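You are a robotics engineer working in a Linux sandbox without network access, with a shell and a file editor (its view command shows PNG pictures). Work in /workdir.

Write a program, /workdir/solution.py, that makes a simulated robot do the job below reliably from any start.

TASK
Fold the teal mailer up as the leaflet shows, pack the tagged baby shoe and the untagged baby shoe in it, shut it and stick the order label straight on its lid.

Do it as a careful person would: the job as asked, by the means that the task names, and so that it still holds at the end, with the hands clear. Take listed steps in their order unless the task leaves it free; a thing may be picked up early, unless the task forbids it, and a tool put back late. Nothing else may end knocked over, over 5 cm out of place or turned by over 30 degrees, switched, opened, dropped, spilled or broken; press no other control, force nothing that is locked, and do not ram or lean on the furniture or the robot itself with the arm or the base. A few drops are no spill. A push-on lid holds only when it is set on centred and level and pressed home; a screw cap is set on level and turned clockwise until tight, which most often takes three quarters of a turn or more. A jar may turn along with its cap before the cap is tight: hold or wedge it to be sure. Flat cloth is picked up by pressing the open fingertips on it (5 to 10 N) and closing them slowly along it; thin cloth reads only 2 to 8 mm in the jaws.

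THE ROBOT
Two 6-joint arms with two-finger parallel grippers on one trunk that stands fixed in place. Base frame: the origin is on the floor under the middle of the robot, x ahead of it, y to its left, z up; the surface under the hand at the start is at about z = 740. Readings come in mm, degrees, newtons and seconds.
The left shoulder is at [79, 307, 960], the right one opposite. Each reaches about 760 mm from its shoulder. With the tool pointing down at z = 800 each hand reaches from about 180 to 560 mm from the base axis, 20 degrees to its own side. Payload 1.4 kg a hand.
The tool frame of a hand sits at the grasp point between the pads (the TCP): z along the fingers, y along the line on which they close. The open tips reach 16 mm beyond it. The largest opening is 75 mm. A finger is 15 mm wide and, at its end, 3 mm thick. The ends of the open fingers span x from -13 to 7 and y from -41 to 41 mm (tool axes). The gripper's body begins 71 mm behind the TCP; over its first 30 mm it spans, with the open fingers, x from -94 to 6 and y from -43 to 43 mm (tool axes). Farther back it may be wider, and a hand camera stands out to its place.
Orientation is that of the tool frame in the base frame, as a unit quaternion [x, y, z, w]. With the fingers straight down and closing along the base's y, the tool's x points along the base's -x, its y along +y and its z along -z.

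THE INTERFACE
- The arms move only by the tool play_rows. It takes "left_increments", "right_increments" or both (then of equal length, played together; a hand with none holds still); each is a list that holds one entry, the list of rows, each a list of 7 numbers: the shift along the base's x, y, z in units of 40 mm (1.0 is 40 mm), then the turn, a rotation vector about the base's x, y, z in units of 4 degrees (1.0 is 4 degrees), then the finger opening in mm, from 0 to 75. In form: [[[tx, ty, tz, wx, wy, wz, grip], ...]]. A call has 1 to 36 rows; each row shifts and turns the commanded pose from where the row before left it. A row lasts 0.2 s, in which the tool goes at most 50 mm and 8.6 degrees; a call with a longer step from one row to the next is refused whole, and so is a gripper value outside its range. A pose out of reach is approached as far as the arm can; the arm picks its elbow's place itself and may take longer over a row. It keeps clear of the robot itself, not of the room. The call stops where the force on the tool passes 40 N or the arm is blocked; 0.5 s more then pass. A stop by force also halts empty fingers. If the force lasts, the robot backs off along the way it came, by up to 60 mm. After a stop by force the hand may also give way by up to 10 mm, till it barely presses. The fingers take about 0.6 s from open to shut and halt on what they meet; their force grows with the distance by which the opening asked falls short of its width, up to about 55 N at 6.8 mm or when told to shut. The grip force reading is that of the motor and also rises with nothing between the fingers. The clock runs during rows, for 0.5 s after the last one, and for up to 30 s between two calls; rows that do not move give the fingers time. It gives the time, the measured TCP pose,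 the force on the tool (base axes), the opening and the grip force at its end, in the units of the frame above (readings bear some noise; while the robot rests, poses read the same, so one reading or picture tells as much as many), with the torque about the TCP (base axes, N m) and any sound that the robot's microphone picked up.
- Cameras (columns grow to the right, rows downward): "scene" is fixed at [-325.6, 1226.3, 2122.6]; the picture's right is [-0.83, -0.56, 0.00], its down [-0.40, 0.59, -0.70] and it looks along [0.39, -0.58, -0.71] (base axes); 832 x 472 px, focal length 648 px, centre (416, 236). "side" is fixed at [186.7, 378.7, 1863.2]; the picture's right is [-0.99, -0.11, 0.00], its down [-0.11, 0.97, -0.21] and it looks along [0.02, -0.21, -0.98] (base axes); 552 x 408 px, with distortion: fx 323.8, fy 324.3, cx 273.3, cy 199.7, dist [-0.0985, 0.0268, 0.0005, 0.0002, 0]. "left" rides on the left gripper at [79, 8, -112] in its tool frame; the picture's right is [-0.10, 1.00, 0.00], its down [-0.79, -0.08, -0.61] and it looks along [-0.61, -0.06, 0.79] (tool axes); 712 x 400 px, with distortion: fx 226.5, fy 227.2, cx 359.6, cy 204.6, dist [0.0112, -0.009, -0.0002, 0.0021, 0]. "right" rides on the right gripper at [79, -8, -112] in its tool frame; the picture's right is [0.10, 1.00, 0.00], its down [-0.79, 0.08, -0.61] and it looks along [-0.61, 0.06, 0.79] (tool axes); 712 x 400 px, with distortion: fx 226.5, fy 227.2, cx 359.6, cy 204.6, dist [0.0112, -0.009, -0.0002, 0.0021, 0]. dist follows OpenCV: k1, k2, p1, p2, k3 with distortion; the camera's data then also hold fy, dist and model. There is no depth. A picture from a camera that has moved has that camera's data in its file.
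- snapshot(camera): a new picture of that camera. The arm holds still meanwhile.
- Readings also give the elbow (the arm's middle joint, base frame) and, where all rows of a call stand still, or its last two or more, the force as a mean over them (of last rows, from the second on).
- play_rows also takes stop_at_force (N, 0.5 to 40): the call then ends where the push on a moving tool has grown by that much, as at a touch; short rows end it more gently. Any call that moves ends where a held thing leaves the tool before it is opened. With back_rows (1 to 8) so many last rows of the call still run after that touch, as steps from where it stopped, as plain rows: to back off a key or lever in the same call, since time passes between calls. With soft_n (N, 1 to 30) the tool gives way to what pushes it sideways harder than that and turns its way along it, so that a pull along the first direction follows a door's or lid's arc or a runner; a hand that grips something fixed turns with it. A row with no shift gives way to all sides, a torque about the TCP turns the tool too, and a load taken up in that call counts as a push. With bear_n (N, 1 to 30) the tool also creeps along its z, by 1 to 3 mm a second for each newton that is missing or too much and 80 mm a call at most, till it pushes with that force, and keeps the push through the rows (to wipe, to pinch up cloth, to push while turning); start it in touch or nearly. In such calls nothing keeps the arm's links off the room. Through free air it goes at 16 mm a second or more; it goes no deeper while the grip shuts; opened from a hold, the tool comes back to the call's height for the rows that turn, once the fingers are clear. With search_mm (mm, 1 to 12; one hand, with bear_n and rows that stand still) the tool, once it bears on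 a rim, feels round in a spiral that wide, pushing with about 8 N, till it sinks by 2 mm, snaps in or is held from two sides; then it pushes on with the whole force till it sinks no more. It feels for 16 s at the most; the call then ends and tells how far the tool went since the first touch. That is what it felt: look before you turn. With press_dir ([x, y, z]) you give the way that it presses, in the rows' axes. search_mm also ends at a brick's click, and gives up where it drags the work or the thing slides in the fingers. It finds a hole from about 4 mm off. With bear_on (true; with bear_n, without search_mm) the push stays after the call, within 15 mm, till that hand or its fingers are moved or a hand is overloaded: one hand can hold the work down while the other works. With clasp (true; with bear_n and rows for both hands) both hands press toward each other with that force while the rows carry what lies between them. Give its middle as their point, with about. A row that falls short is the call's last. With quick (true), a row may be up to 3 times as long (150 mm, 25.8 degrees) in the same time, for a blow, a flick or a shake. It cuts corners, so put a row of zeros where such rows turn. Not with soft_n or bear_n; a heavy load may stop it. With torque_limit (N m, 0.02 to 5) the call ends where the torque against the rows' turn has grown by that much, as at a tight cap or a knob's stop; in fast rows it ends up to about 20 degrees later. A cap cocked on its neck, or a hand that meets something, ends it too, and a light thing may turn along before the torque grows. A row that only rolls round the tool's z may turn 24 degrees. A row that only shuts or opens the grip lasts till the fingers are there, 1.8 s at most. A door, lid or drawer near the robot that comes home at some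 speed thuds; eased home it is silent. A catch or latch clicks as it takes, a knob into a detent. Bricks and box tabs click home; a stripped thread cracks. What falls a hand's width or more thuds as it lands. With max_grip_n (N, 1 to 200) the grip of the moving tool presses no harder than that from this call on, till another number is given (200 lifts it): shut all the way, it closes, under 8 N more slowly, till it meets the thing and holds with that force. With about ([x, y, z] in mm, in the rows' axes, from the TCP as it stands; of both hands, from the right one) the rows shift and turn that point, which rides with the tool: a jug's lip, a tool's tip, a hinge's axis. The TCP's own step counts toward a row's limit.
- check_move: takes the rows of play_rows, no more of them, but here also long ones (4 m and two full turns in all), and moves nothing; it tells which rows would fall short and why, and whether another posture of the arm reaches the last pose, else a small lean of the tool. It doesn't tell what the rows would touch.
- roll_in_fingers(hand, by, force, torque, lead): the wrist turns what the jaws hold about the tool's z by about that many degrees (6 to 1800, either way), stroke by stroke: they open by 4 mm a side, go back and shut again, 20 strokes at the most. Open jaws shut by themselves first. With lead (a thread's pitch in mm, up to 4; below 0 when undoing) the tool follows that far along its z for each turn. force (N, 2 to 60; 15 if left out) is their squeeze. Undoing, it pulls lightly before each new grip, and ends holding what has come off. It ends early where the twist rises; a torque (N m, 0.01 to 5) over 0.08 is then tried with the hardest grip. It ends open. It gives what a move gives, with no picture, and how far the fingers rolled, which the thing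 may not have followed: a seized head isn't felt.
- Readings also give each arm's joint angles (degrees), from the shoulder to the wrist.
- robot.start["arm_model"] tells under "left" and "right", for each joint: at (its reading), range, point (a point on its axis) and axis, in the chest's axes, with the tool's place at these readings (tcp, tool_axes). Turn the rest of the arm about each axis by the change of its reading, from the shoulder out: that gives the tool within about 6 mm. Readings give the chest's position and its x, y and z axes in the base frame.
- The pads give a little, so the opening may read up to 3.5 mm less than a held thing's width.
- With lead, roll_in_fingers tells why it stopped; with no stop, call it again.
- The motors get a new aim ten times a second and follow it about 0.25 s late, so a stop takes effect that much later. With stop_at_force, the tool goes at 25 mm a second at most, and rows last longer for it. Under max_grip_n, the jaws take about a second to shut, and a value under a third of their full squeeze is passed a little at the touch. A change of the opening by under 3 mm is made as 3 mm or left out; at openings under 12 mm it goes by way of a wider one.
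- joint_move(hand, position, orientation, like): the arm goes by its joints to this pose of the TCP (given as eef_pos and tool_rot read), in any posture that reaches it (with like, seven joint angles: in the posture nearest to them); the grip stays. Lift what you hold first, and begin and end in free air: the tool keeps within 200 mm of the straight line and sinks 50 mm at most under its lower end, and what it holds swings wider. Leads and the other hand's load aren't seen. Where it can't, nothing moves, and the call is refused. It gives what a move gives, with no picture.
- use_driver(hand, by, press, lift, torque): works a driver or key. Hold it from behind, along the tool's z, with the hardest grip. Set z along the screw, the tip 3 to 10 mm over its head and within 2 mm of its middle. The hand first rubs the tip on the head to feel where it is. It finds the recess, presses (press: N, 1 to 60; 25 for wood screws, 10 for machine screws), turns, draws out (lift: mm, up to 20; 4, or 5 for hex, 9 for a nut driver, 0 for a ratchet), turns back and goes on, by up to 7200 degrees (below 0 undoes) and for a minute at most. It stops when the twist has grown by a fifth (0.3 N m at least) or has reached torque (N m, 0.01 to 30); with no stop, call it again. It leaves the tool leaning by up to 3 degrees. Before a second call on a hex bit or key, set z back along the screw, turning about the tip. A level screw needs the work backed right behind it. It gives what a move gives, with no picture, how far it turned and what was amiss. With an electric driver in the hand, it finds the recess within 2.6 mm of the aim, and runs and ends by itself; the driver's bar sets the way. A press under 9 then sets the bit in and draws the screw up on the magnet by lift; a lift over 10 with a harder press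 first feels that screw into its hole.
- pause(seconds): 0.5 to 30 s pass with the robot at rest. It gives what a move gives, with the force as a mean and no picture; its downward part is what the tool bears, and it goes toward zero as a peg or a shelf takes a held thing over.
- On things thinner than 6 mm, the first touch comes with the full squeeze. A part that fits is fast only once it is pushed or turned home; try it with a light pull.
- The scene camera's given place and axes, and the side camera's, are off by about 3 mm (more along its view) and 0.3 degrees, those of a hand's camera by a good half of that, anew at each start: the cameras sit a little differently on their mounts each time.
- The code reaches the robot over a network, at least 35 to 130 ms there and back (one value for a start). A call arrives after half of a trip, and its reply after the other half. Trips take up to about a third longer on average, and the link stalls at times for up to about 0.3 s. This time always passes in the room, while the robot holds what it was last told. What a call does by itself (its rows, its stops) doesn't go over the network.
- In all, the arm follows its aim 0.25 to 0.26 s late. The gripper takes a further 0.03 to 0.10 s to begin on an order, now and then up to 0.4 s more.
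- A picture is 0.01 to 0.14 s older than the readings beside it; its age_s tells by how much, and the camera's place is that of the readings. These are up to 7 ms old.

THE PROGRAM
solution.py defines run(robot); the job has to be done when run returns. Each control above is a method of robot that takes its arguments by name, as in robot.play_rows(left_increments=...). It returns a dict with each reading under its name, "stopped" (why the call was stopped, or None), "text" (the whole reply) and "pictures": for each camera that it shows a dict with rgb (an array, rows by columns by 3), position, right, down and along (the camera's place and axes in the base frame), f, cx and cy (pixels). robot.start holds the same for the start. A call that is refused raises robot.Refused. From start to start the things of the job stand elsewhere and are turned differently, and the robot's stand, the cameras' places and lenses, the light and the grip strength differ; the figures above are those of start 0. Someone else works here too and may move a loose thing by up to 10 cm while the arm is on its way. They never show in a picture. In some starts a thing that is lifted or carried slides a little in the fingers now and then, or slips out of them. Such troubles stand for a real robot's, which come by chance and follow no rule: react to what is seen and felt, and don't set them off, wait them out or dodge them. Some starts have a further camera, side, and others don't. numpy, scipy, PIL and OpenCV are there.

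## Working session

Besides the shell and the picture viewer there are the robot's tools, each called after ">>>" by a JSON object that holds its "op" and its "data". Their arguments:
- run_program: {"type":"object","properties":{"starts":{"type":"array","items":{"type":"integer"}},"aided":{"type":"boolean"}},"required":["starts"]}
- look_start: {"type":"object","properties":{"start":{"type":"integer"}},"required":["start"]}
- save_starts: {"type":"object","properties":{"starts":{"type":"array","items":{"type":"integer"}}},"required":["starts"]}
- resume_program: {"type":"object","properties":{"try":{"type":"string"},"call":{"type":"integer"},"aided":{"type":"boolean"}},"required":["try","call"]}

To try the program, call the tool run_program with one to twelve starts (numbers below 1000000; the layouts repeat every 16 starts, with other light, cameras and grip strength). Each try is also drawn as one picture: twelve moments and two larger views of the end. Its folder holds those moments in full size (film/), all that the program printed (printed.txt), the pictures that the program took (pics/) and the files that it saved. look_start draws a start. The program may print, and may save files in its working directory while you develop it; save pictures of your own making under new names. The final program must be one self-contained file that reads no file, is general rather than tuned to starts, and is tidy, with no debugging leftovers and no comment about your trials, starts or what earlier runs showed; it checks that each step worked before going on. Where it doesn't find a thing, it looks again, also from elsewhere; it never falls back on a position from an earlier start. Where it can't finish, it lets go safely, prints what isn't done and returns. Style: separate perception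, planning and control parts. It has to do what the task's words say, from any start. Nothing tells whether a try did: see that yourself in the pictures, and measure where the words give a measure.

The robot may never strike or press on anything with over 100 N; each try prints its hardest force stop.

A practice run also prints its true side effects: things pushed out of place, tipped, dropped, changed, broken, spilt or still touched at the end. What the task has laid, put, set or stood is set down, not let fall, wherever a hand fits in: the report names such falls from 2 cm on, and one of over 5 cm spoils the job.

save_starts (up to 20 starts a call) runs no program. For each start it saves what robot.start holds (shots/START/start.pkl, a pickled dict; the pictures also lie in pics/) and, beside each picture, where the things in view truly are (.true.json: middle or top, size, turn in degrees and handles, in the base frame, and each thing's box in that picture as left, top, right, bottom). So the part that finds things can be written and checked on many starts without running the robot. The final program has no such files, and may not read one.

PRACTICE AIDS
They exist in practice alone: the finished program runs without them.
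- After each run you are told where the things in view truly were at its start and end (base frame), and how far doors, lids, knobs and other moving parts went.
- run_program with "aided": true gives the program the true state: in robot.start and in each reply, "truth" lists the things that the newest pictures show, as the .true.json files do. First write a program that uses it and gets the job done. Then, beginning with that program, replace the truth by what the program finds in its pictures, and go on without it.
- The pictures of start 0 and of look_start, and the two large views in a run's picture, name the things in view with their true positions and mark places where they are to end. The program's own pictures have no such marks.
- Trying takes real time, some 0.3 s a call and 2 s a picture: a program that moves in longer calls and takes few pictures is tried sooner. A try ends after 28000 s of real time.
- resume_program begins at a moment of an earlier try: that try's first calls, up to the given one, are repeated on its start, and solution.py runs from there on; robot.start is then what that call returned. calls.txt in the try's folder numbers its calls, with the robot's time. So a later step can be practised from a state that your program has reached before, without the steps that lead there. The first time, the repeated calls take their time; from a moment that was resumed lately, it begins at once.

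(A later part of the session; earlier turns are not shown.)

```bash
cd /workdir && cat src/d_recipes.py
```

```text
# =============================================================================
# Planning: the moves of each step, in the mailer's frame
# =============================================================================

class Way:
    """A waypoint: tool pose, finger opening, and the force (N) that a point of the tool is to exert."""

    def __init__(self, tool, opening, push=(0, 0, 0), point=TIP):
        self.tool, self.opening = tool, opening
        self.push, self.point = np.asarray(push, float), np.asarray(point, float)

    def on(self, frame):
        return Way(frame @ self.tool, self.opening, frame[:3, :3] @ self.push, self.point)

    def lifted(self, height):
        return Way(shift(z=height) @ self.tool, self.opening)

    def opened(self, opening):
        return Way(self.tool, opening, self.push, self.point)


def attitude(inward=0.0, ahead=0.0, yaw=0.0):
    """Tool rotation on a bench: fingers down and closing along x, turned by yaw, then pointed inward and ahead."""
    return spin((ahead, inward, 0)) @ spin(Z * yaw) @ facing(-Z, -Y)


class Bench:
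    """A hand's own axes at the mailer: x toward its side, y away from the robot; the left hand's are mirrored."""

    def __init__(self, hand, lid_side=None):
        self.hand = hand
        self.axes = spin(Z * -90 * SIDE.get(lid_side, 0)) @ np.diag([-SIDE[hand], 1, 1])
        self.mirror = np.array([1, -SIDE[hand], 1])

    def way(self, rotation, point, target, opening, push=(0, 0, 0)):
        """The waypoint that puts a point of the tool on a target."""
        point = self.mirror * point
        return Way(place(self.axes @ rotation * self.mirror, point, self.axes @ target), opening,
                   self.axes @ push, point)

    def locate(self, tool, point):
        return apply(tool, self.mirror * point) @ self.axes


def ray(angle, run=X):
    """Direction of a panel that is folded up by this angle."""
    return run * cosd(angle) + Z * sind(angle)


def crease_moment(angle, stiffness):
    """Moment (N mm) that folds a fresh crease so far."""
    return stiffness * min(angle, 0.45 * angle + 5.5)


def by(hand, ways):
    """Ways paired with their hand. Each move lists its telling ways so, for choosing where to make it."""
    return [(hand, way) for way in ways]


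class Press:
    """Closed fingers that bear straight down on a spot."""

    def __init__(self, bench, rotation, spot, force, height=CARD):
        self.hand, self.spot = bench.hand, bench.axes @ (*spot, height)
        touch = bench.way(rotation, TIP, (*spot, height), 0)
        self.hover = touch.lifted(45)
        self.landing = [touch.lifted(3)] + [Way(touch.tool, 0, -f * Z) for f in (1, 3, 6, force)]

    def braced(self, push):
        """The press, leaning against a push of the other hand."""
        return Way(self.landing[-1].tool, 0, self.landing[-1].push - push)

    def ways(self):
        return by(self.hand, self.landing[-1:])


class Flap:
    """A flat panel that the closed fingers prise up by its edge, so far that it stays a little raised."""

    TOP, MOST_LEAN, ENOUGH = 38.0, 32.0, 8.0

    def __init__(self, name, bench, holder, hinge, run, length, stiffness, rotation=attitude()):
        self.name, self.bench, self.hand, self.holder = name, bench, bench.hand, holder
        self.hinge, self.run = np.array([*hinge, 0.0]), np.array([*run, 0.0])
        self.length, self.stiffness, self.rotation = length, stiffness, rotation
        self.doubtful, self.prised = {name: (-3, 105)}, {name: 14}
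        self.edge = bench.axes @ (self.hinge + length * self.run)
        self.inward = bench.axes @ -self.run
        self.grip = 3.0 + max(stiffness, 1.7)
        self.hover = self.prise(length + 12, 0).lifted(60)

    def slope(self, mailer):
        return mailer.folds[self.name]

    def hinge_at(self, slope):
        return self.hinge

    def finger(self, outward, above=0.0):
        """A point at the lower corner of the fingers' ends, so far outward from between the jaws."""
        corner = np.clip(-20 * self.rotation[2, 0], -5, 5)
        return np.array([corner, np.sign(self.rotation[:, 1] @ self.run) * outward, TIP[2] - above])

    def way(self, finger, opening, lean, radius, angle, radial, across):
        """A finger at a radius and angle about the crease, pushing toward the crease and across the card."""
        push = across * ray(angle + 90, self.run) - radial * ray(angle, self.run)
        return self.bench.way(spin(np.cross(Z, self.run) * lean) @ self.rotation, finger,
                              self.hinge_at(angle) + radius * ray(angle, self.run), opening, push)

    def prise(self, radius, angle, radial=0.0, across=0.0):
        """The fingers lean over the card as it rises, which keeps its edge on their flank."""
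        lean = np.clip(4 + 0.82 * angle, 4, self.MOST_LEAN)
        return self.way(self.finger(-3), 0, -lean, radius, angle, radial, across)

    def radius(self, tool):
        return np.hypot(*np.array([self.run, Z]) @ (self.bench.locate(tool, self.finger(-3)) - self.hinge))

    def landing(self, overhangs, attempt=0):
        """Down beside the edge: on the table, or just below the card where that overhangs the table."""
        if overhangs:
            return [self.prise(self.length + 7, -5)]
        return [self.prise(self.length + 7, 0, across=-force) for force in (1, 2.5, 5 + attempt)]

    def catching(self, overhangs, attempt):
        """Each new attempt bears a little harder on the table."""
        if overhangs:
            return [self.prise(self.length, -5, self.grip)]
        return [self.prise(self.length, 0, self.grip + 3 + attempt, -5 - attempt),
                self.prise(self.length, 0, self.grip, -1 - attempt)]

    def lifting(self, radius):
        ways = [self.prise(radius, angle, self.grip, crease_moment(angle, self.stiffness) / self.length)
                for angle in np.linspace(0, self.TOP, 7)]
        return ways + ways[-1:]

    def leaving(self, radius):
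        return [self.prise(radius + 2, self.TOP), self.prise(radius + 16, self.TOP - 8), self.hover]

    def ways(self):
        return self.holder.ways() + by(self.hand, [self.hover, self.landing(False)[0], *self.lifting(self.length)[::3]])


class FoldedFlap(Flap):
    """One finger of the open jaws then folds the flap far over, so that it springs back to about upright."""

    def __init__(self, *flap, last, press, rest, dwell=1, leans=(10, 30), peek=0.0):
        super().__init__(*flap)
        self.last, self.press, self.rest = last, press, rest
        self.dwell, self.leans, self.peek = dwell, leans, peek

    def sweep(self, radius, angle, radial=0.0, across=0.0, progress=0.0, above=0.0, opening=40.0):
        return self.way(self.finger(opening / 2, above), opening, np.interp(progress, (0, 1), self.leans),
                        radius, angle, radial, across)

    def behind(self, angle):
        """The finger beside the raised edge, which is to meet it a little above the tip."""
        above = min(12.0, self.length * sind(angle) - 2)
        return self.sweep(self.length, angle, above=above).on(shift(*(-12 * self.inward))), above

    def sweeping(self, start):
        """From behind the raised flap over to its last angle."""
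        above, radius = self.behind(start)[1], self.length - 13
        ways = [self.sweep(self.length, angle, np.interp(angle, (25, 55, 85), (self.grip - 1.3, 2, 0)),
                           crease_moment(angle, self.stiffness) / self.length, (angle - start) / 130,
                           np.interp(angle, (start, 85), (above, 12)))
                for angle in np.linspace(start, 85, 6)]
        stages = [(angle, 0) for angle in np.linspace(100, self.last, 4)] + [(self.last, self.press)] * self.dwell
        return ways + [self.sweep(radius, angle, 0, crease_moment(angle, self.stiffness) / radius + extra,
                                  (angle - start) / 130, opening=np.interp(angle, (100, 140), (40, 22)))
                       for angle, extra in stages]

    def returning(self):
        radius = self.length - 13
        clear = self.sweep(radius + 8, 70, progress=0.3)
        return [self.sweep(radius, self.last - 10, progress=1, opening=22),
                self.sweep(radius + 4, 120, progress=0.6, opening=34), clear, clear.lifted(35),
                clear.lifted(70).on(shift(*self.peek * self.inward))]

    def ways(self):
        return super().ways() + by(self.hand, self.sweeping(20)[::2] + self.returning()[-1:])


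def first_folds(lid_side):
    """Front wall, far wing, near wing and tuck flap of a blank whose lid points to that side."""
    lid, front = Bench(lid_side, lid_side), Bench(OTHER[lid_side], lid_side)
    on_base, on_lid = Press(lid, attitude(40), (30, -30), 17), Press(front, attitude(45), (-155, -10), 14)
    wings = [FoldedFlap(f"{side} wing", lid, on_lid, (195, sign * WING_X), (0, sign), WING_END - WING_X, 2.0,
                        attitude(20, 0, 90), leans=(9, 9), last=175, press=9, rest=90, dwell=4)
             for side, sign in ((OTHER[lid_side], 1), (lid_side, -1))]
    return [FoldedFlap("front", front, on_base, (WALL_Y, -30), (1, 0), WALL_H, 3.0, last=152, press=2.5, rest=73,
                       peek=50),
            *wings,
            FoldedFlap("tuck", lid, on_lid, (TUCK_Y, -10), (1, 0), TUCK_END - TUCK_Y, 3.0, last=172, press=2, rest=89)]


class BackWall:
    """The hand pinches the near wing and steers the lid so that it folds the back wall."""

    OVER = ((8, -8), (20, -20), (35, -35), (50, -48), (70, -62), (90, -75), (110, -88), (125, -100), (140, -112),
            (150, -121), (154, -124), (154, -124))
    BACK = ((130, -108, 0.65), (105, -85, 0.35), (82, -64, 0))
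    RESULT = {"back": 58, "lid": -62}

    def __init__(self, lid_side):
        self.hand, self.bench = lid_side, Bench(lid_side, lid_side)
        self.holder = Press(Bench(OTHER[lid_side], lid_side), attitude(22), (20, -10), 15)

    def way(self, wall, lid, share=1.0, opening=0.0):
        target = (WALL_Y, -77, CARD / 2) + WALL_H * ray(wall) + 92 * ray(wall + lid) + 33 * ray(wall + lid + 90)
        force = share * (crease_moment(wall, 3) + crease_moment(-lid, 3) + 20) / WALL_H
        return self.bench.way(attitude(36 - wall - lid, 0, 90), np.zeros(3), target, opening, force * ray(wall + 90))

    def folding(self, start):
        return [self.way(wall, lid) for wall, lid in self.OVER if wall > start]

    def returning(self):
        return [self.way(*stage) for stage in self.BACK]

    def ways(self):
        return self.holder.ways() + by(self.hand, self.folding(0)[::2] + self.returning())


class Ear:
    """The hand pinches an ear from above and twists it inward."""

    def __init__(self, hand, wall):
        self.hand, self.bench, self.wall, self.name = hand, Bench(hand), wall, f"{hand} {wall} ear"
        self.holder = Press(Bench(OTHER[hand]), attitude(25), (175, -20), 14)
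        self.sign, self.radius, self.height, self.tilt, self.first, self.lean = {
            "front": (-1, 34, 44, 0, 20, 12), "back": (1, 50, 45, 30, 0, 8)}[wall]

    def way(self, angle, opening=0.0, aside=0.0):
        up, along = ear_axes(self.sign, self.lean, angle)
        target = (EAR_X, self.sign * (WALL_Y + aside), CARD / 2) + self.height * up + self.radius * along
        rotation = facing(-up * cosd(self.tilt) - along * sind(self.tilt), along * self.sign)
        return self.bench.way(rotation, np.zeros(3), target, opening)

    def astride(self, wall_angle, ear_angle):
        """The open jaws about the ear as it stands."""
        angle = max(self.first, ear_angle)
        aside = 40 * (cosd(wall_angle) - sind(self.lean)) + self.radius * sind(angle - ear_angle + 2)
        return self.way(angle, 50, 0.6 * aside), self.way(angle)

    def twisting(self, start):
        return [self.way(angle) for angle in (*np.linspace(max(self.first, start), 158, 8)[1:], 158, 158)]

    def returning(self):
        return [self.way(angle) for angle in (132, 106, 81)]

    def ways(self):
        return self.holder.ways() + by(self.hand, [self.astride(70, -5)[0].lifted(30), *self.twisting(0)[::2]])


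def ear_axes(sign, lean, angle):
    """Directions of an ear's crease and of the ear itself, on a wall that leans outward."""
    inward = np.array([0, -sign * cosd(lean), sind(lean)])
    return ray(90 - lean, sign * Y), X * cosd(angle) + inward * sind(angle)


def on_inner_wall(outer, rolled, radius, y):
    """A point of the inner wall, for the outer wall's angle and that of each of the two creases above it."""
    return ((SIDE_X, y, CARD / 2) + (TOP_X - SIDE_X) * ray(outer) + (INNER_X - TOP_X) * ray(outer + rolled)
            + radius * ray(outer + 2 * rolled))


def side_shape(mailer, hand):
    """The outer wall's angle and the mean of the two creases above it."""
    return mailer.folds[f"{hand} outer"], (mailer.folds[f"{hand} top"] + mailer.folds[f"{hand} inner"]) / 2


class OuterWall(Flap):
    """The side panel is taken up by its edge, pinched, and pulled far over once, so that it stays steep."""

    TOP, MOST_LEAN, ENOUGH, Y_AT = 42.0, 26.0, 6.0, -8.0

    def __init__(self, hand):
        holder = {"right": Press(Bench("left"), attitude(30, 0, 90), (25, -5), 16),
                  "left": Press(Bench("right"), attitude(15), (25, -30), 16)}[hand]
        super().__init__(f"{hand} outer", Bench(hand), holder, (146.2, self.Y_AT), (1, 0), INNER_END - 146.2, 1.2)
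        self.doubtful = {self.name: (-3, 75), f"{hand} inner": (-6, 45)}
        self.prised = {self.name: 3, f"{hand} top": 4, f"{hand} inner": 4}
        self.result = {f"{hand} outer": 56, f"{hand} top": 3, f"{hand} inner": -2}
        self.viewpoint = self.bench.way(attitude(20), TIP, (165, -75, 135), 30)

    def slope(self, mailer):
        return np.dot(side_shape(mailer, self.hand), (1, 2))

    def hinge_at(self, slope):
        """The outer wall takes a share of the slope and lifts the creases above it."""
        return (SIDE_X, self.Y_AT, 0) + (self.hinge[0] - SIDE_X) * ray(0.3 * max(slope, 0))

    def astride(self, target, opening, lean=10.0, push=(0, 0, 0)):
        return self.bench.way(attitude(lean), (0, -opening / 2, 0), target, opening, push)

    def rim(self, outer, rolled):
        """The inner wall's edge, or as near to it as the pads get."""
        return np.maximum(on_inner_wall(outer, rolled, 57, self.Y_AT), (-np.inf, -np.inf, 18))

    def reaching(self, *shape):
        return [self.astride(self.rim(*shape) + offset, 45) for offset in ((13, 0, 30), (11, 0, 0))]

    def gathering(self, outer, rolled):
        """One finger pushes the edge up and the jaws shut on it."""
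        stages = ((2, 12, 45, 10, 0.2), (6, 20, 45, 10, 0.4), (14, 27, 32, 6, 0.6), (25, 31, 16, 3, 0.6))
        ways = [self.astride(self.rim(outer, rolled), 45, 10, -X)]
        for low, more, opening, lean, force in stages:
            slope, low = low + 2 * more, max(low, outer)
            if slope > outer + 2 * rolled:
                ways.append(self.astride(self.rim(low, (slope - low) / 2), opening, lean,
                                         force * ray(slope + 90) - ray(slope) * lean / 10))
        return ways + [self.pinch(max(outer, 25), (87 - max(outer, 25)) / 2)]

    def pinch(self, outer, rolled, share=1.0):
        return self.bench.way(attitude(90 - outer - 2 * rolled), np.zeros(3),
                              on_inner_wall(outer, rolled, 57, self.Y_AT), 0,
                              share * crease_moment(outer, 2) / WALL_H * ray(outer + 90))

    def raising(self, outer):
        stages = ((40, 23), (55, 15), (70, 7), (88, -3, 1.2), (104, -12, 1.5), *[(118, -19, 1.8)] * 3, (90, -8, 0.6),
                  (60, 1, 0))
        return [self.pinch(*stage) for stage in stages if stage[0] > min(outer, 59)]

    def ways(self):
        return super().ways() + by(self.hand, self.reaching(0, 0) + self.raising(0)[::2] + [self.viewpoint])


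class Uprights:
    """One hand holds the front wall upright; the other draws the back wall up by its ear, then bears on both ears."""

    FINGER = (0, -39, 16)

    def __init__(self, hand):
        self.hand, self.helper = hand, OTHER[hand]

    def pinch(self, height=28.0, opening=0.0, force=0.0, wall=90.0):
        target = (45, -WALL_Y - 32 * cosd(wall), height)
        return Bench(self.hand).way(attitude(30, 0, 90), TIP, target, opening, -force * Z)

    def on_ear(self, lean, push=(0, 0, 0), inward=0.0, ahead=-2.0):
        up, along = ear_axes(1, lean, 82)
        target = (EAR_X - inward, WALL_Y, CARD / 2) + 55.2 * up + 23 * along
        return Bench(self.helper).way(attitude(18, ahead, 90), self.FINGER, target, 75, push)

    def drawing(self, lean):
        return [self.on_ear(lean).lifted(3), self.on_ear(lean, -Z), self.on_ear(lean - 1, (-0.4, -0.5, -2.5), 1),
                self.on_ear(lean - 5, (-1, -1, -3.5), 4), self.on_ear(12, (-1, -0.8, -4), 4)]

    def bearing(self, tool):
        """The rest of the way, with a sideways push that corrects the finger's drift so far."""
        aside = -1 + np.clip(0.2 * (83.5 - Bench(self.helper).locate(tool, self.FINGER)[0]), -1.5, 1.5)
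        last = self.on_ear(-1, (aside, 0, -9), 4, 0)
        return [self.on_ear(6, (aside, -0.6, -4), 4), self.on_ear(0, (aside, -0.3, -5), 4, 0),
                Way(last.tool, 75, last.push)]

    def ways(self):
        return by(self.hand, [self.pinch()]) + by(self.helper, [self.on_ear(30), self.on_ear(0)])


class InnerWall:
    """One finger pushes the side upright, both roll the inner wall down, clamp it and push its tabs home."""

    Y_AT = -20.0

    def __init__(self, hand, first):
        self.name, self.hand, self.bench = f"{hand} inner", hand, Bench(hand)
        self.uprights = Uprights(hand) if first else None
        self.holder = None if first else Press(Bench(OTHER[hand]), attitude(20, 12), (26, -25), 14)
        self.result = {f"{hand} outer": 90, f"{hand} top": 88, f"{hand} inner": 92, "front": 90, "back": 91,
                       f"{hand} front ear": 90, f"{hand} back ear": 90}
        self.sprung = {f"{hand} outer": 54, f"{hand} top": 42, f"{hand} inner": 48}
        self.hover = self.inner_finger((195, -75, 130), 28, 0)

    def inner_finger(self, target, lean, opening, push=(0, 0, 0)):
        return self.bench.way(attitude(lean), (0, opening / 2 + 3, 16), target, opening, push)

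    def outer_finger(self, height, lean, opening, down=0.0, inward=1.0):
        return self.bench.way(attitude(lean, np.interp(lean, (0, 20), (12, 0))), (0, -max(opening, 6) / 2, 16),
                              (86.8, self.Y_AT, height), opening, (-inward, 0, -down))

    def behind(self, outer, rolled, lean, opening=0.0, force=0.0, off=0.0):
        """One finger on the back of the inner wall, or so far off it."""
        slope = outer + 2 * rolled
        return self.inner_finger(on_inner_wall(outer, rolled, 39, self.Y_AT) + off * ray(slope - 90),
                                 max(lean, 95 - slope), opening, force * ray(slope + 90))

    def reaching(self, outer, rolled):
        near = self.behind(outer, rolled, 38, off=22)
        return [Way(near.tool @ shift(z=-45), 0), near]

    def raising(self, outer, rolled):
        stages = ((33, 12, 38, 5, 0), (45, 17, 44, 20, 0.3), (58, 19, 50, 38, 0.5), (70, 20, 55, 48, 0.7),
                  (80, 21, 55, 48, 1), (90, 21, 55, 48, 1.2))
        return [self.behind(outer, rolled, 38)] + [self.behind(stage[0], max(rolled, stage[1]), *stage[2:])
                                                   for stage in stages if stage[0] > min(outer, 75)]

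    def rolling(self):
        return [self.outer_finger(*stage) for stage in ((50, 38, 48, 1, 1.2), (49, 18, 44, 2, 1.2),
                                                        (42, 4, 39, 2.5, 1.2), (28, 0, 31, 2.5, 1.2), (15, 0, 22, 2))]

    def clamp(self, down=0.0):
        return self.outer_finger(14, 0, 0, down)

    def astride(self, height, opening):
        return self.bench.way(attitude(0, 12), TIP, (EAR_X, self.Y_AT - max(0, height - 13) / 12, height), opening)

    def ways(self):
        ways = by(self.hand, self.reaching(54, 0) + self.raising(54, 0)[::2] + self.rolling()[::2])
        return ways + (self.uprights or self.holder).ways()


EARS = [Ear(hand, wall) for hand in ("right", "left") for wall in ("front", "back")]
OUTER_WALLS = [OuterWall("right"), OuterWall("left")]
INNER_WALLS = [InnerWall("right", first=True), InnerWall("left", first=False)]

BOX_HEIGHT = 61.0
LABEL_PLACE = shift(*LABEL_ON_LID, BOX_HEIGHT)


class Lid:
    """One hand's closed fingers raise the lid while the other holds the box.

    That one then bears on the tuck flap, which bends it in and keeps the light box from being pushed away."""

    RESULT = {"lid": 90, "tuck": 90, "left wing": 90, "right wing": 90}
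    UPRIGHT = 100.0
    # How far the lid is ajar, the tuck flap's fold and the force on it, the slant and share of the push on the lid.
    STAGES = ((95, 100, 1.0, 90, 0.1), (88, 108, 1.4, 80, 0.4), (78, 111, 1.6, 68, 0.6), (66, 112, 1.7, 55, 0.7),
              (54, 112, 1.7, 45, 0.8), (42, 112, 1.7, 35, 0.9), (34, 112, 1.7, 30, 1.0), (26, 112, 1.7, 26, 1.0))

    def __init__(self, hand):
        self.hand, self.helper = hand, OTHER[hand]

    @staticmethod
    def on_lid(ajar, along, above, x):
        return (x, WALL_Y, 59) + along * ray(ajar, -Y) + above * ray(ajar + 90, -Y)

    @staticmethod
    def ajar(mailer):
        return 180 - mailer.folds["back"] - mailer.folds["lid"]

    def pinch(self, height=47.0, opening=0.0, force=0.0, x=40.0, y=-WALL_Y):
        return Bench(self.helper).way(attitude(60, 0, 90), TIP, (x, y, height), opening, (0, force / 4, -force))

    def unpinching(self):
        return [self.pinch(), *[self.pinch(opening=14)] * 2, self.pinch(75, 14, x=55), self.pinch(100, 0, x=65, y=-85)]

    def push(self, ajar, slant=None, share=1.0, off=0.0, aside=0.0):
        """The fingers on the lid when it is so far ajar; they push at a slant from straight down."""
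        slant = ajar if slant is None else slant
        along, x = np.interp(ajar, (60, 100), (68, 76)), np.interp(ajar, (100, 150), (15, 35))
        force = share * 3 * (8 + 0.45 * max(0, 147 - ajar)) / along / cosd(ajar - slant)
        above = 1.5 + off + max(0, -cosd(ajar)) * (0.6 * (WING_X - x) + 3)
        rotation = attitude(np.interp(ajar, (50, 88), (45, 68)), np.interp(ajar, (110, 150), (0, 12)))
        return Bench(self.hand).way(rotation, (5, 0, 16), self.on_lid(ajar, along, above, x + aside), 0,
                                    -force * ray(slant + 90, -Y))

    def raising(self, start):
        """Up and over, and back to where the lid stands almost by itself."""
        stages = ((140,), (125,), (110,), (92, 80), (82, 65), (72, 52), (72, 52), (86, 80, 0.6))
        return ([self.push(start)] + [self.push(*stage) for stage in stages if stage[0] < start]
                + [self.push(self.UPRIGHT, share=0.25)])

    def guide(self, ajar, fold, force=0.0, radius=36.0, off=0.0):
        """The helper's fingers on the outside of the tuck flap, which they also draw along."""
        along, outward = ray(ajar - fold, -Y), ray(ajar - fold + 90, -Y)
        target = self.on_lid(ajar, TUCK_Y - LID_Y, 0, 5) + radius * along + (4 + off) * outward
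        return Bench(self.helper).way(attitude(45, 10, 90), TIP, target, 0, force * (0.3 * along - outward))

    def tucking(self, start):
        """The ways of both hands."""
        stages = [stage for stage in self.STAGES if stage[0] < start - 3]
        return {self.helper: [self.guide(start, 88)] + [self.guide(*stage[:3]) for stage in stages]
                + [self.guide(18, 108, 1.6, 27), self.guide(18, 100, 0, 22, 30)],
                self.hand: [self.push(start, share=0.2)] + [self.push(stage[0], *stage[3:]) for stage in stages]
                + [self.push(15, 18, 1.4), self.push(12, 0, 1.4)]}

    def closing(self):
        return [self.push(6, 0, 1.5), self.push(0, 0, 1.5), self.push(0, 0, 3)]

    def ways(self):
        return (by(self.hand, [self.push(154, share=0, off=14, aside=100), *self.raising(154)[::2], self.push(0)])
                + by(self.helper, [self.pinch(), self.unpinching()[-1], *self.tucking(100)[self.helper][::3]]))


class LabelGrip:
    """A pinch on the label's free end; its ways lie in the label's frame.

    Where there is no room for a flat hand, a steep one scoops the end up on its lower finger first."""

    PITCH, HANG, HELD = 35.0, 41.0, 8.5
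    DEPTH, FREE = LABEL_LENGTH / 2 - HELD, LABEL_LENGTH - HELD

    def __init__(self, hand, skew, camera_side, steepness=PITCH):
        self.hand, self.helper, self.skew, self.camera_side = hand, OTHER[hand], skew, camera_side
        self.steepness = steepness
        self.opening = max(24.0, (self.HELD * sind(steepness) + 7) / cosd(steepness))

    def way(self, y, z, opening, pitch=PITCH, by_lower_finger=False):
        rotation = spin(ray(90 - pitch, Y) * self.skew) @ facing(ray(-pitch, Y), X * self.camera_side)
        lower = -np.sign(rotation[:, 1] @ (Y + Z)) * opening / 2 * by_lower_finger
        return Way(place(rotation, TIP + lower * Y, (0, y, z)), opening)

    def under_edge(self, y, z, opening):
        """The lower finger's spot for the label's edge is so far from where that edge lies."""
        tip = (0, y - LABEL_LENGTH / 2, z) + self.HELD * ray(-self.steepness, Y)
        return self.way(*tip[1:], opening, self.steepness, True)

    def hover(self):
        return self.under_edge(-40 * cosd(self.steepness), 40 * sind(self.steepness) ** 3, self.opening)

    def reaching(self):
        return self.under_edge(-7, -2, self.opening)

    def scooping(self):
        """The edge is led along the curve that it takes as the label bends up."""
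        bends = self.steepness / 70 * np.array([0, 1 / 3, 2 / 3, 1, 1])
        return [self.under_edge(0.5 + 13 * bend**2.3, 22 * bend, opening)
                for bend, opening in zip(bends, (*np.linspace(self.opening, 12, 4), 0))]

    def peeling(self):
        return [self.way(y, z, 0, self.steepness)
                for y, z in ((-22, 28), (-8, 55), (-8, 35 + self.FREE * sind(self.steepness)))]

    def label_in_tool(self):
        """Frame of the label as it hangs from the fingers."""
        return invert(self.way(0, 0, 0).tool) @ turn(X, -self.HANG) @ shift(y=self.DEPTH)

    def load(self):
        """Spheres that cover the label, in the tool's frame."""
        return np.c_[apply(self.label_in_tool(), raised(rectangle(-22, 22, 0, 35))), np.full(4, 8.0)]

    def laying(self):
        """The label's far end meets the lid first and stays put while the rest is let down."""
        return [self.way(LABEL_LENGTH / 2 - self.FREE * cosd(angle), self.FREE * sind(angle), 0)
                for angle in (self.HANG, 33, 25, 16, 9)]

    def unsticking(self):
        """The jaws open and tip up, which peels the glue off the lower finger."""
        y = 2 - self.DEPTH
        return ([self.way(y, 10, 0)] + [self.way(y, 8, 16, by_lower_finger=True)] * 2
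                + [self.way(y + 2, 4, 16, 55, True), self.way(y + 2, 4, 10, 70, True)])

    def withdrawing(self):
        y = 2 - self.DEPTH
        return [self.way(y - 30, 4, 10, 70, True), self.way(y - 30, 50, 10, 60)]

    def press(self, x, y, force):
        """The helper bears on a spot of the label's place on the lid; its way lies in the mailer's frame."""
        spot = (-SIDE[self.helper] * (LABEL_ON_LID[0] + x), LABEL_ON_LID[1] + y)
        return Press(Bench(self.helper), attitude(55, -20, 60), spot, force, BOX_HEIGHT)

    def viewpoints(self):
        """Where the helper's camera faces the label that hangs over the box."""
        return [Bench(self.helper).way(attitude(*angles), TIP, (0, y, 190), 75)
                for angles, y in (((45, 8, 120), 70), ((30, 15, 90), 90))]

    def steadying(self):
        return self.press(SIDE[self.hand] * (LABEL_WIDTH / 2 + 22), -6, 6)

    def ways(self):
        return (by(self.hand, [way.on(LABEL_PLACE) for way in self.laying()[::4] + self.withdrawing()])
                + by(self.helper, [self.press(20, 35, 0).hover, self.press(20, -35, 0).hover, self.steadying().hover,
                                   self.viewpoints()[0]]))
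```

```bash
cd /workdir && cat src/d_routes.py
```

```text
# =============================================================================
# Planning: where to work, and how to get there
# =============================================================================

STAND = [(np.eye(4), (-400, -440, 850), (155, 440, 895)), (np.eye(4), (-400, -150, 0), (70, 150, 890))]
TABLE = (np.eye(4), (0, -2000, 500), (2000, 2000, TABLE_Z))
FACING_AWAY = -90.0


def shortfall(value, wanted):
    """Penalty for a value that falls short."""
    return np.maximum(0.0, wanted - value) ** 2 / 10


def nearer_hand(frame):
    return "left" if frame[1, 3] > 0 else "right"


def spheres_at(hand, way):
    return arm_spheres(hand, inverse(hand, way.tool), way.opening)


def free_room(spheres, obstacles):
    return min(obstacles.clearance(spheres[BELOW_ELBOW]), own_gap(spheres))


def strain(model, way, obstacles):
    """Penalty of a waypoint for a stretched arm, joints near their limits and a hand near the table or obstacles."""
    q = model.joints(way.tool)
    margin, spheres = joint_margin(q), model.spheres(q, way.opening)
    body = spheres[PALM.start:HAND.stop]
    return (shortfall(margin, 14) + 100 * (margin < 1) + shortfall(q[2], 56) / 2.5
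            + shortfall(free_room(spheres, obstacles), 25) + 3 * shortfall((body[:, 2] - body[:, 3]).min() - TABLE_Z, 10))


def spread_out(points, count):
    """Numbers of so many points, picked to lie far from each other."""
    distances = np.linalg.norm(points - points.mean(0), axis=1)
    picked = []
    for _ in range(min(count, len(points))):
        picked.append(int(distances.argmax()))
        distances = np.linalg.norm(points[:, None] - points[picked], axis=2).min(1)
    return picked


def rest_way(hand):
    """Where a hand waits, out of the other's way and looking down on its side of the table."""
    return Way(place(spin(Z * -SIDE[hand] * 10) @ DOWN, TIP, (290, SIDE[hand] * 380, TABLE_Z + 195)), 75)


def outward_way(hand, x=400.0, y=230.0):
    """A hand's camera looks out over its own side of the table."""
    return Way(place(spin(Z * SIDE[hand] * 60) @ DOWN, TIP, (x, SIDE[hand] * y, TABLE_Z + 180)), 75)


def viewpoints():
    """Hands and places from which to look for a thing that is missing."""
    for hand in HANDS:
        yield hand, outward_way(hand)
        yield hand, Bench(hand).way(attitude(10, 15, 40), TIP, (80, 0, 190), 75).on(planar(400, 0, FACING_AWAY))
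        yield hand, outward_way(hand, 470, 380)
        yield hand, outward_way(hand, 280, 380)
        yield hand, rest_way(hand)


def plan_travel(model, start, goal, obstacles, other_arm, load):
    """Steps (joint angles, opening) from one waypoint to another, and the least gap to the other arm."""
    def rise(way, height):
        lift = max(0.0, TABLE_Z + height - apply(way.tool, TIP)[2])
        steps = np.linspace(0, lift, int(np.ceil(lift / 22)) + 1)
        return [(model.reach(way.lifted(step).tool), way.opening) for step in steps]

    def swing(a, b):
        count = int(max(np.abs(a - b).max() / 4, gap(forward(model.hand, a), forward(model.hand, b))[0] / 22)) + 1
        return [(q, goal.opening) for q in np.linspace(a, b, count + 1)[1:]]

    def gaps(q, opening):
        arm = model.spheres(q, opening)
        spheres = np.vstack([arm[BELOW_ELBOW], carried(model.tool_at(q), load)]) if len(load) else arm[BELOW_ELBOW]
        return obstacles.clearance(spheres), own_gap(arm), clearance(spheres, other_arm)

    best = (np.inf,)
    rest = model.joints(rest_way(model.hand).tool)
    for by_rest, height in itertools.product((False, True), (0, 60, 100, 140, 180, 220)):
        up, down = rise(start, height), rise(goal, height)[::-1]
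        stops = [up[-1][0]] + [rest] * by_rest + [down[0][0]]
        across = [step for a, b in zip(stops, stops[1:]) for step in swing(a, b)]
        hurry = 2.0 * (len(up) + len(down)) + len(across)
        if hurry < best[0]:
            found = np.array([gaps(*step) for step in up[1:] + across + down[1:]])
            cost = hurry + shortfall(found.min(1), 30).sum()
            if cost < best[0]:
                best = (cost, up + up[-1:] + across[1::2] + down[:1] + down, found[:, 2].min())
    return best[1:]


def calibration_ways(model, picture, blank, obstacles, heights, count, posture):
    """Places, far apart in joint space, from which a hand's camera sees much of the blank."""
    outline = apply(blank, outline_samples(BLANK_OUTLINE, 30.0)[0])
    middle = planar(*apply(blank, 60 * Y)[:2], FACING_AWAY)
    ways, joints, seen = [], [], []
    for inward, ahead, yaw, *target in itertools.product((0, 25, 48), (-6, 10, 25), (-25, 15, 55, 95),
                                                         (-40, 70, 180, 290), (-90, 0, 70), heights):
        way = Bench(model.hand).way(attitude(inward, ahead, yaw), TIP, target, 75).on(middle)
        q = inverse(model.hand, way.tool)
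        if joint_margin(q) > 10 and q[1] > -28 and free_room(arm_spheres(model.hand, q, 75), obstacles) > 35:
            ways.append(way)
            joints.append(q)
            seen.append(picture.shows(picture.project(outline, way.tool @ model.mount)).mean())
    good = np.flatnonzero(np.array(seen) >= min(0.6, np.percentile(seen, 75)))
    left = list(good[spread_out(np.array(joints)[good] * (1.5, 1.5, 1, 1, 1, 0.6), count)])
    ordered = []
    while left:
        left.sort(key=lambda index: -np.abs(joints[index] - posture).max())
        posture = joints[left[-1]]
        ordered.append(ways[left.pop()])
    return ordered


def rim_of(mailer):
    """Points all over the mailer's rims, in its own frame."""
    frames = mailer.moved_to(np.eye(4)).frames()[RIM_PANEL[::5]]
    return np.einsum("nij,nj->ni", frames[:, :3, :3], RIM_POINTS[::5]) + frames[:, :3, 3]


class Stance:
    """The best place for the mailer, near a given heading, for the hands to make some moves at it."""

    def __init__(self, moves, mailer, yaw, room, models):
        self.yaw, self.room, self.models = yaw, room, models
        self.obstacles, self.rim = Blocks(room.fixtures() + STAND), rim_of(mailer)
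        self.least_support = -20 if mailer.folds["back"] < 30 else 10
        self.edges = [move.edge for move in moves if isinstance(move, Flap)]
        ways = [pair for move in moves for pair in move.ways()]
        features = [np.r_[1e4 * SIDE[hand], way.tool[:3, 3], 150 * way.tool[:3, :3].ravel()] for hand, way in ways]
        self.ways = [ways[index] for index in spread_out(np.array(features), 48)]
        self.frame = self.search()
        self.least = self.cost(self.frame)

    def cost(self, frame, bound=np.inf):
        room = self.obstacles.distance(apply(frame, self.rim)).min()
        off_brink = np.array([abs(self.room.support(apply(frame, edge)) - 3) for edge in self.edges])
        cost = (wrap(heading(frame) - self.yaw) ** 2 / 40 + 3 * shortfall(room, 18) + shortfall(room, 40) / 4
                + (6 * shortfall(off_brink, 17) + shortfall(off_brink, 36) / 5).sum()
                + shortfall(min(map(self.room.support, apply(frame, PANEL_CORNERS[0]))), self.least_support))
        for hand, way in self.ways:
            if cost < bound:
                cost += strain(self.models[hand], way.on(frame), self.obstacles)
        return cost

    def search(self):
        best = (np.inf, None)

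        def consider(x, y, yaw):
            pull = np.hypot(x - 380, y) / 60
            return min(best, (pull + self.cost(planar(x, y, yaw), best[0] - pull), (x, y, yaw)))

        for aside, y, x in itertools.product((0, -22, 22), sorted(range(-160, 241, 40), key=abs), range(300, 501, 40)):
            best = consider(x, y, self.yaw + aside)
        for step in (20, 20, 10, 10, 5):
            for move in np.vstack([np.eye(3), -np.eye(3)]) * (step, step, step / 3):
                best = consider(*(best[1] + move))
        return planar(*best[1])

    def room_needed(self):
        """Spheres that cover the hands at their work."""
        return np.vstack([spheres_at(hand, way.on(self.frame))[HAND] for hand, way in self.ways])


def plan_stances(moves, *setting):
    """For each move's name its stance: one for all if there is room for that, else several."""
    stance = Stance(moves, *setting)
    if stance.least < 30 or len(moves) == 1:
        return {move.name: stance for move in moves}
    return plan_stances(moves[:len(moves) // 2], *setting) | plan_stances(moves[len(moves) // 2:], *setting)


def along(frames, spacing):
    """Frames on a route, with a turn of one degree counted as two millimetres."""
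    return [blend(a, b, t) for a, b in zip(frames, frames[1:])
            for t in np.linspace(0, 1, int(np.dot(gap(a, b), (1, 2)) / spacing) + 2)[1:]]


def plan_route(mailer, goal, room):
    """Frames through which the mailer slides to a goal, clear of the fixtures and of the table's edge."""
    obstacles, rim = Blocks(room.fixtures() + STAND), rim_of(mailer)

    def cost(route):
        return 3 * len(route) + sum(1.2 + shortfall(obstacles.distance(apply(frame, rim)).min(), 35) / 2
                                    + shortfall(room.support(apply(frame, 20 * Y)), 70) / 2
                                    for frame in along(route, 25))

    direct = [mailer.frame, goal]
    middle = blend(*direct, 0.5)[:3, 3]
    return min([direct] + [[mailer.frame, pose(blend(*direct, t)[:3, :3], middle + (x, y, 0)), goal]
                           for x, y, t in itertools.product((-70, 0, 70), range(-140, 141, 70), (0, 0.5, 1))], key=cost)


def room_on_route(mailer, route):
    """Spheres that cover the mailer on a route."""
    points = np.vstack([apply(frame, rim_of(mailer)) for frame in route[:1] + along(route, 30)])
    return np.c_[points, np.full(len(points), 15.0)]


class Stroke:
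    """Both hands press on the flat blank and slide it along; the ways lie in the base frame.

    The fingers creep on the card, so they go a little too far, and they press on small panels, where they hold best."""

    FORCE = 10.0
    SPOTS = raised(mirrored([(112, -90), (177, 0), (115, 0), (112, 90), (102, 195), (50, 268)]), CARD)

    def __init__(self, start, goal, spots):
        self.start, self.goal, self.spots = start, goal, spots

    def spot(self, hand, t):
        return apply(blend(self.start, self.goal, t), self.spots[hand])

    def way(self, hand, t, push=(0, 0, 0)):
        out = (self.spot(hand, 0.5) - arm_root(hand)) * (1, 1, 0)
        lean = np.cross(unit(out), Z) * np.interp(np.linalg.norm(out), (240, 480), (0, 32)) - X * SIDE[hand] * 12
        rotation = spin(lean) @ spin(Z * -SIDE[hand] * 20) @ DOWN
        return Way(place(rotation, TIP, self.spot(hand, t)), 0, push)

    def landing(self, hand):
        return [self.way(hand, 0).lifted(4)] + [self.way(hand, 0, -force * Z) for force in (1, 3, self.FORCE)]

    def sliding(self, hand):
        length = max(np.linalg.norm(self.spot(who, 1) - self.spot(who, 0)) for who in HANDS)
        ways = []
        for t in np.linspace(0, 1.08 + 5 / (length + 5), int(length / 30) + 3):
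            onward = 100 * (self.spot(hand, t + 0.01) - self.spot(hand, t))
            apart = unit(self.spot(hand, t) - self.spot(OTHER[hand], t))
            ways.append(self.way(hand, t, self.FORCE * (0.52 * onward / (np.linalg.norm(onward) + 2) + apart / 12 - Z)))
        last = ways[-1].tool
        return ways + [Way(last, 0, -4 * Z), Way(last, 0), Way(last, 0).lifted(15), Way(last, 0).lifted(70)]


def plan_stroke(route, room, models):
    """A stroke over the first part of a route; a shorter one where the hands would be cramped."""
    obstacles, times = Blocks(room.fixtures() + room.shoe_boxes() + STAND), (0, 0.6, 1.2)

    def alone(goal, hand, spot):
        stroke = Stroke(route[0], goal, {hand: spot})
        return sum(strain(models[hand], stroke.way(hand, t).lifted(height), obstacles)
                   + shortfall(room.support(stroke.spot(hand, t)), 35) / 2 for t in times for height in (0, 75)), spot

    def together(goal, choice):
        costs, spots = zip(*choice)
        stroke = Stroke(route[0], goal, dict(zip(HANDS, spots)))
        apart = np.array([stroke.spot("left", t) - stroke.spot("right", t) for t in times])
        return sum(costs) + shortfall(apart[:, 1].min(), 130) + shortfall(np.linalg.norm(apart[0]), 290) / 100, stroke

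    distance, angle = gap(*route[:2])
    options = []
    for halvings in range(3):
        goal = blend(*route[:2], 0.5**halvings / np.ceil(max(distance / 220, angle / 52, 1e-3)))
        for choice in itertools.product(*[[alone(goal, hand, spot) for spot in Stroke.SPOTS] for hand in HANDS]):
            cost, stroke = together(goal, choice)
            options.append((cost + 50 * halvings, stroke))
    return min(options, key=lambda option: option[0])[1]


def plan_carry(mailer, route, room, models):
    """A hand, its pinch on the front wall in the mailer's frame, and as much of a route as it can draw it along."""
    obstacles, frames = Blocks(room.fixtures() + STAND), route[:1] + along(route, 60)
    lean = 90 - mailer.folds["front"]
    options = []
    for hand, side, tilt, x in itertools.product(HANDS, (1, -1), (-15, 0, 20, 35), (-25, 25)):
        rotation = facing(ray(0.6 * lean - 90, Y), side * X) @ spin(Y * -tilt)
        way = Way(pose(rotation, (x, -WALL_Y - 40 * sind(lean), 40)), 36)
        costs = np.cumsum([strain(models[hand], way.on(frame), obstacles) for frame in frames]) + abs(tilt - 15) / 20
        above = [strain(models[hand], way.lifted(70).on(frame), obstacles) for frame in frames]
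        options += [(above[0] + costs[last] + above[last] + 40 * np.sqrt(len(frames) - 1 - last), hand, way,
                     frames[1:last + 1]) for last in range(1, len(frames))]
    return min(options, key=lambda option: option[0])[1:]


class ShoeGrip:
    """A grip across a shoe's middle, pitched along the shoe; a skew or a roll helps where reach is short."""

    HEIGHT, OPENING = 20.0, 72.0

    def __init__(self, hand, turned, pitch, skew, roll):
        self.hand = hand
        self.holding = spin(Y * -pitch) @ DOWN
        self.taking = spin(Z * (turned + skew)) @ spin(X * roll) @ self.holding
        self.awkwardness = abs(pitch - 10) / 10 + abs(skew) / 3 + abs(roll) / 1.5

    def take(self, shoe):
        return Way(place(self.taking, TIP, self.HEIGHT * Z), self.OPENING).on(shoe)

    def put(self, spot):
        return Way(place(self.holding, TIP, (self.HEIGHT + 1) * Z), 0).on(spot)

    def load(self):
        """Spheres that cover the held shoe, in the tool's frame."""
        ends = np.array([[-36, 0, 0], [36, 0, 0]]) @ self.holding + TIP
        return beads(*ends, 22, 4)


def plan_shoe_grip(shoe, spots, obstacles, models):
    """The best grip on a shoe that is to go to a spot, given for each hand that may do it."""
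    def cost(grip):
        ways = [grip.take(shoe), grip.take(shoe).lifted(70), grip.put(spots[grip.hand])]
        return grip.awkwardness + sum(strain(models[grip.hand], way, obstacles) for way in ways)

    grips = [ShoeGrip(*choice) for choice in
             itertools.product(spots, (0, 180), (-10, 10, 25, 40), (0, -15, 15), (0, -12, 12, -24, 24))]
    best = (np.inf, None)
    for grip in sorted(grips, key=lambda grip: grip.awkwardness):
        if grip.awkwardness < best[0] and cost(grip) < best[0]:
            best = (cost(grip), grip)
    return best[1]


def box_spots(frame, y):
    """For each hand the frame in which it sets a shoe down in the box."""
    return {hand: frame @ shift(0, y, 1) @ turn(Z, 90 - 90 * SIDE[hand]) for hand in HANDS}


class Packing:
    """The hands that have shoes on their side put them in the box."""

    ROWS = (23.0, -25.0)

    def __init__(self, shoes):
        self.name, self.hands = "shoes", {nearer_hand(shoe) for shoe in shoes}

    def ways(self):
        return [(hand, ShoeGrip(hand, 0, 25, 0, 0).put(box_spots(np.eye(4), y)[hand]).lifted(80))
                for hand in sorted(self.hands) for y in self.ROWS]


def plan_parking(shoe, others, needed, room, models):
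    """For the hand on its side, a free spot for a shoe that is in the way."""
    hand = nearer_hand(shoe)
    obstacles, grip = Blocks(room.fixtures() + STAND + others), ShoeGrip(hand, 0, 10, 0, 0)

    def cost(spot):
        ends = apply(spot, [(-60, 0, 0), (60, 0, 0)])
        return (shortfall(Blocks([shoe_box(spot)]).clearance(needed), 60) / 2 + gap(spot, shoe)[0] / 40
                + strain(models[hand], grip.take(spot), obstacles) + shortfall(obstacles.distance(ends).min(), 45)
                + sum(shortfall(room.support(end), 40) for end in ends))

    return {hand: min((planar(x, SIDE[hand] * y, SIDE[hand] * yaw) for x, y, yaw
                       in itertools.product(range(260, 581, 40), range(300, 661, 40), (0, 60))), key=cost)}


def plan_label_grips(label, room, models):
    """For each side that the camera may be on, the best pinch on the label, with its penalty."""
    hand = nearer_hand(label)
    obstacles = Blocks(room.fixtures()[:1] + STAND)

    def cost(grip):
        return (abs(grip.skew) / 4 + (grip.steepness - grip.PITCH) / 1.5
                + sum(strain(models[hand], way.on(label), obstacles)
                      for way in (grip.hover(), grip.reaching(), grip.peeling()[-1])))

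    grips = [min((LabelGrip(hand, skew, side, steepness) for skew in range(-32, 33, 8) for steepness in range(35, 76, 10)),
                 key=cost) for side in (1, -1)]
    return [(cost(grip), grip) for grip in grips]
```

```bash
cd /workdir && cat dryall.sh dry2.py lg.sh
```

```text
#!/bin/bash
cd /workdir; export OMP_NUM_THREADS=1
a=${1:-"0 1 2 3 4 5 6 7"}; b=${2:-"8 9 10 11 12 13 14 15"}
timeout 570 python3 dry2.py $a > tmp/d1.txt 2>&1 & timeout 570 python3 dry2.py $b > tmp/d2.txt 2>&1; wait; cat tmp/d1.txt tmp/d2.txt | grep -v "^ *$" | grep -v "room front" | cut -c1-700
"""kinematic dry run of lib2 with truth for perception: python3 dry2.py layouts..."""
import sys,os,time,pickle,traceback
sys.path.insert(0,'/workdir')
import lib2
from lib2 import *
from util import load,truth
np.set_printoptions(suppress=True,precision=1,linewidth=200)
POSES=pickle.load(open('/workdir/tmp/poses.pkl','rb'))
class Fake:
    Refused=RuntimeError
    def __init__(s,n):
        s.start=load(n);s.r={k:v for k,v in s.start.items() if k.startswith(('left_','right_'))};s.t=0;s.calls=0;s.shots=0
    def reply(s): return dict(s.r,stopped=None,text='',clock=s.t,pictures=s.start['pictures'])
    def snapshot(s,camera): s.shots+=1;return s.reply()
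    def play_rows(s,**k):
        s.calls+=1;n=0
        for h in HANDS:
            rows=k.get(h+'_increments',[[]])[0];n=max(n,len(rows))
            for row in rows: assert np.linalg.norm(row[:3])*40<=50 and np.linalg.norm(row[3:6])*4<=8.6,('row too long',row)
        s.t+=.2*n+.6
        for h in HANDS:
            a=s.rig[h];T=forward(h,a.aim);s.r[h+'_eef_pos']=T[:3,3];s.r[h+'_tool_rot']=Rotation.from_matrix(T[:3,:3]).as_quat();s.r[h+'_width']=a.opening
        return s.reply()
def fmt(F): return f'({F[0,3]:.0f},{F[1,3]:.0f},{heading(F):.0f})'
play=Rig.play
def checked(s,tracks,**o):
    job=G['job'];st=[f for f in traceback.extract_stack() if f.filename.endswith('lib2.py')]
    names=[f.name for f in st];trav='travel' in names or 'rest' in names
    tag=G['step']+':'+next((f'{f.name}{f.lineno}' for f in st[::-1] if f.name not in('play','move','go','work','travel','rest','approach','grip','settle','bear_down')),'')
    fix=Blocks(job.room.fixtures()+job.room.shoe_boxes()) if job.room.label is not None else None
    card=Blocks(job.mailer.boxes()) if job.mailer else None
    wings=Blocks([b for n,b in zip(PANELS,job.mailer.boxes()) if 'wing' in n]) if job.mailer and min(job.mailer.folds[h+' wing'] for h in HANDS)>60 and job.mailer.folds['lid']<30 else None
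    N=len(next(iter(tracks.values())))
    for i in range(N):
        Sp={};v={}
        for h in HANDS:
            q,w,tq=tracks[h][i] if h in tracks else (s[h].aim,s[h].opening,s[h].torque)
            Sp[h]=s[h].model.spheres(q,w)
            if h in tracks:
                v['own'+h[0]]=(own_gap(Sp[h]),10);v['mg'+h[0]]=(joint_margin(q+tq/Arm.STIFFNESS),2);v['tab'+h[0]]=((Sp[h][48:,2]-Sp[h][48:,3]).min()-740,5);v['trunk'+h[0]]=(Blocks(STAND).clearance(Sp[h][:-4]),10)
                if fix and 'pick_' not in ' '.join(names) : v['fix'+h[0]]=(fix.clearance(Sp[h]),6)
                if card and trav and 0<i<N-1: v['card'+h[0]]=(card.clearance(Sp[h]),-7.5)
                if wings and G['step'] not in('fold the back wall','shut the lid'): v['wing'+h[0]]=(wings.clearance(Sp[h]),6)
        v['hh']=(clearance(*Sp.values()),4)
        for k,(x,lim) in v.items():
            if x<lim: W[tag,k]=min(W.get((tag,k),1e9),x)
    return play(s,tracks,**o)
Rig.play=checked
G={}
_reach=ArmModel.reach
def reach(s,tool):
    q=_reach(s,tool);g=gap(tool,s.tool_at(q))
    if g[0]+g[1]>6:
        st=[f for f in traceback.extract_stack() if f.filename.endswith('lib2.py')]
        if 'plan_travel' not in [f.name for f in st]:
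            G['bad']=(s.joints(tool).round(),apply(tool,TIP).round());k=(G['step']+':'+next(f'{f.name}{f.lineno}' for f in st[::-1] if f.name not in('play','move','go','work')),'lean'+s.hand[0]);W[k]=max(W.get(k,0),g[0]+g[1])
    return q
ArmModel.reach=reach
def look(s,*hands,doubtful=None):
    G['robot'].shots+=len(hands);return 0.
Worker.look=look
Job.pinch=lambda s,hand,what:s.rig.grip(hand,0)
Job.holds_shoe=lambda s,h:True
lib2.find_shoe_near=lambda p,e,o:e
lib2.shoe_lies_at=lambda p,s:True
lib2.find_label=lambda p,g,*a:None if G['step']=='take the label' and G['job'].loads else g
_ls=Job.lock_side
def find_mailer(s): c,y=POSES[G['n']];s.mailer=Mailer(planar(c[0],c[1],y))
def calibrate(s,heights,count):
    s.rest('right')
    for hand in HANDS:
        s.rest(OTHER[hand])
        ways=calibration_ways(s.rig.models[hand],s.rig.develop(hand,s.rig.robot.start),s.mailer.frame,s.obstacles(),heights,count,s.rig[hand].aim)
        if len(ways)<count: print('   few calib ways',hand,len(ways))
        for way in ways: s.travel(hand,way);s.rig.snapshot(hand)
def survey(s):
    for hand in HANDS[::-1]:
        for way in (outward_way(hand),rest_way(hand)): s.travel(hand,way)
    T=truth(G['n']);pics=[s.rig.develop(c,s.rig.robot.start) for c in ('scene','side') if c in s.rig.robot.start['pictures']]
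    outline,foot=find_table(pics);foot=outline[:,0].min()+492;t=T['order label']
    lab=shift(*t['centre'])@turn(Z,t['yaw'])
    s.room=Room(outline,foot,lab,[planar(*t['centre'][:2],t['yaw']) for n,t in T.items() if 'shoe' in n])
    print('   room front',outline[:,0].min(),'foot',foot,'label',fmt(lab),'shoes',*map(fmt,s.room.shoes))
_work=Worker.work
def work(s,hand,*legs,**o):
    if G['step'].startswith('lock') and o.get('max_grip_n')==200: s.rig.clicks+=2
    return _work(s,hand,*legs,**o)
Worker.work=work
_slide=Job.slide
def slide(s,route): k=plan_stroke(route,s.room,s.rig.models);_slide(s,route);G['moves'].append('slide'+fmt(s.mailer.frame)+str([tuple(map(int,v[:2])) for v in k.spots.values()]).replace(' ',''))
Job.slide=slide
_carry=Job.carry
def carry(s,route): _carry(s,route);G['moves'].append('carry'+fmt(s.mailer.frame))
Job.carry=carry
_put=Job.put_shoe
def put(s,grip,spot,*a): _put(s,grip,spot,*a);G['moves'].append(f'shoe-{grip.hand[0]}{grip.awkwardness:.0f}'+fmt(spot))
Job.put_shoe=put
SUB={'find_mailer':find_mailer,'calibrate':calibrate,'survey_room':survey}
for n in map(int,sys.argv[1:]):
    F=Fake(n);job=Job(F);F.rig=job.rig;W={};G.update(n=n,job=job,robot=F,moves=[]);t0=time.process_time();slow=[];seen=set()
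    print('LAYOUT',n)
    for name,f,*args in Job.STEPS:
        if os.environ.get('UNTIL','$') in name: break
        G['step']=name;t=time.process_time()
        try: SUB.get(f.__name__,f)(job,*args)
        except Failed as e:
            print('   FAILED',name,e,G.get('bad'),[f'{x.name}:{x.lineno}' for x in traceback.extract_tb(e.__traceback__)][1:]);break
        if 'choose' in name: new=[v for v in job.stances.values() if id(v) not in seen and not seen.add(id(v))];G['moves']+=[f'STANCE{fmt(v.frame)}={v.least:.0f}' for v in new]
        if time.process_time()-t>4: slow.append(f'{name}:{time.process_time()-t:.0f}')
    print('  ',*G['moves'],job.lid_side,job.label_grip and (job.lid.hand,job.label_grip.skew,job.label_grip.camera_side))
    print('   sim',round(F.t),'calls',F.calls,'shots',F.shots,'cpu',round(time.process_time()-t0),slow)
    print('  ','; '.join(f'{l} {k}={v:.0f}' for (l,k),v in W.items()),flush=True)
#!/bin/bash
# logs of the newest run (all its starts); optional grep -v pattern
n=$(ls /workdir/runs | tail -1 | cut -d_ -f1)
for d in /workdir/runs/${n}_*; do echo "== $(basename $d)"; grep -v -E "${1:-^$}" $d/log.txt | cut -c1-260; done; date +%T
```

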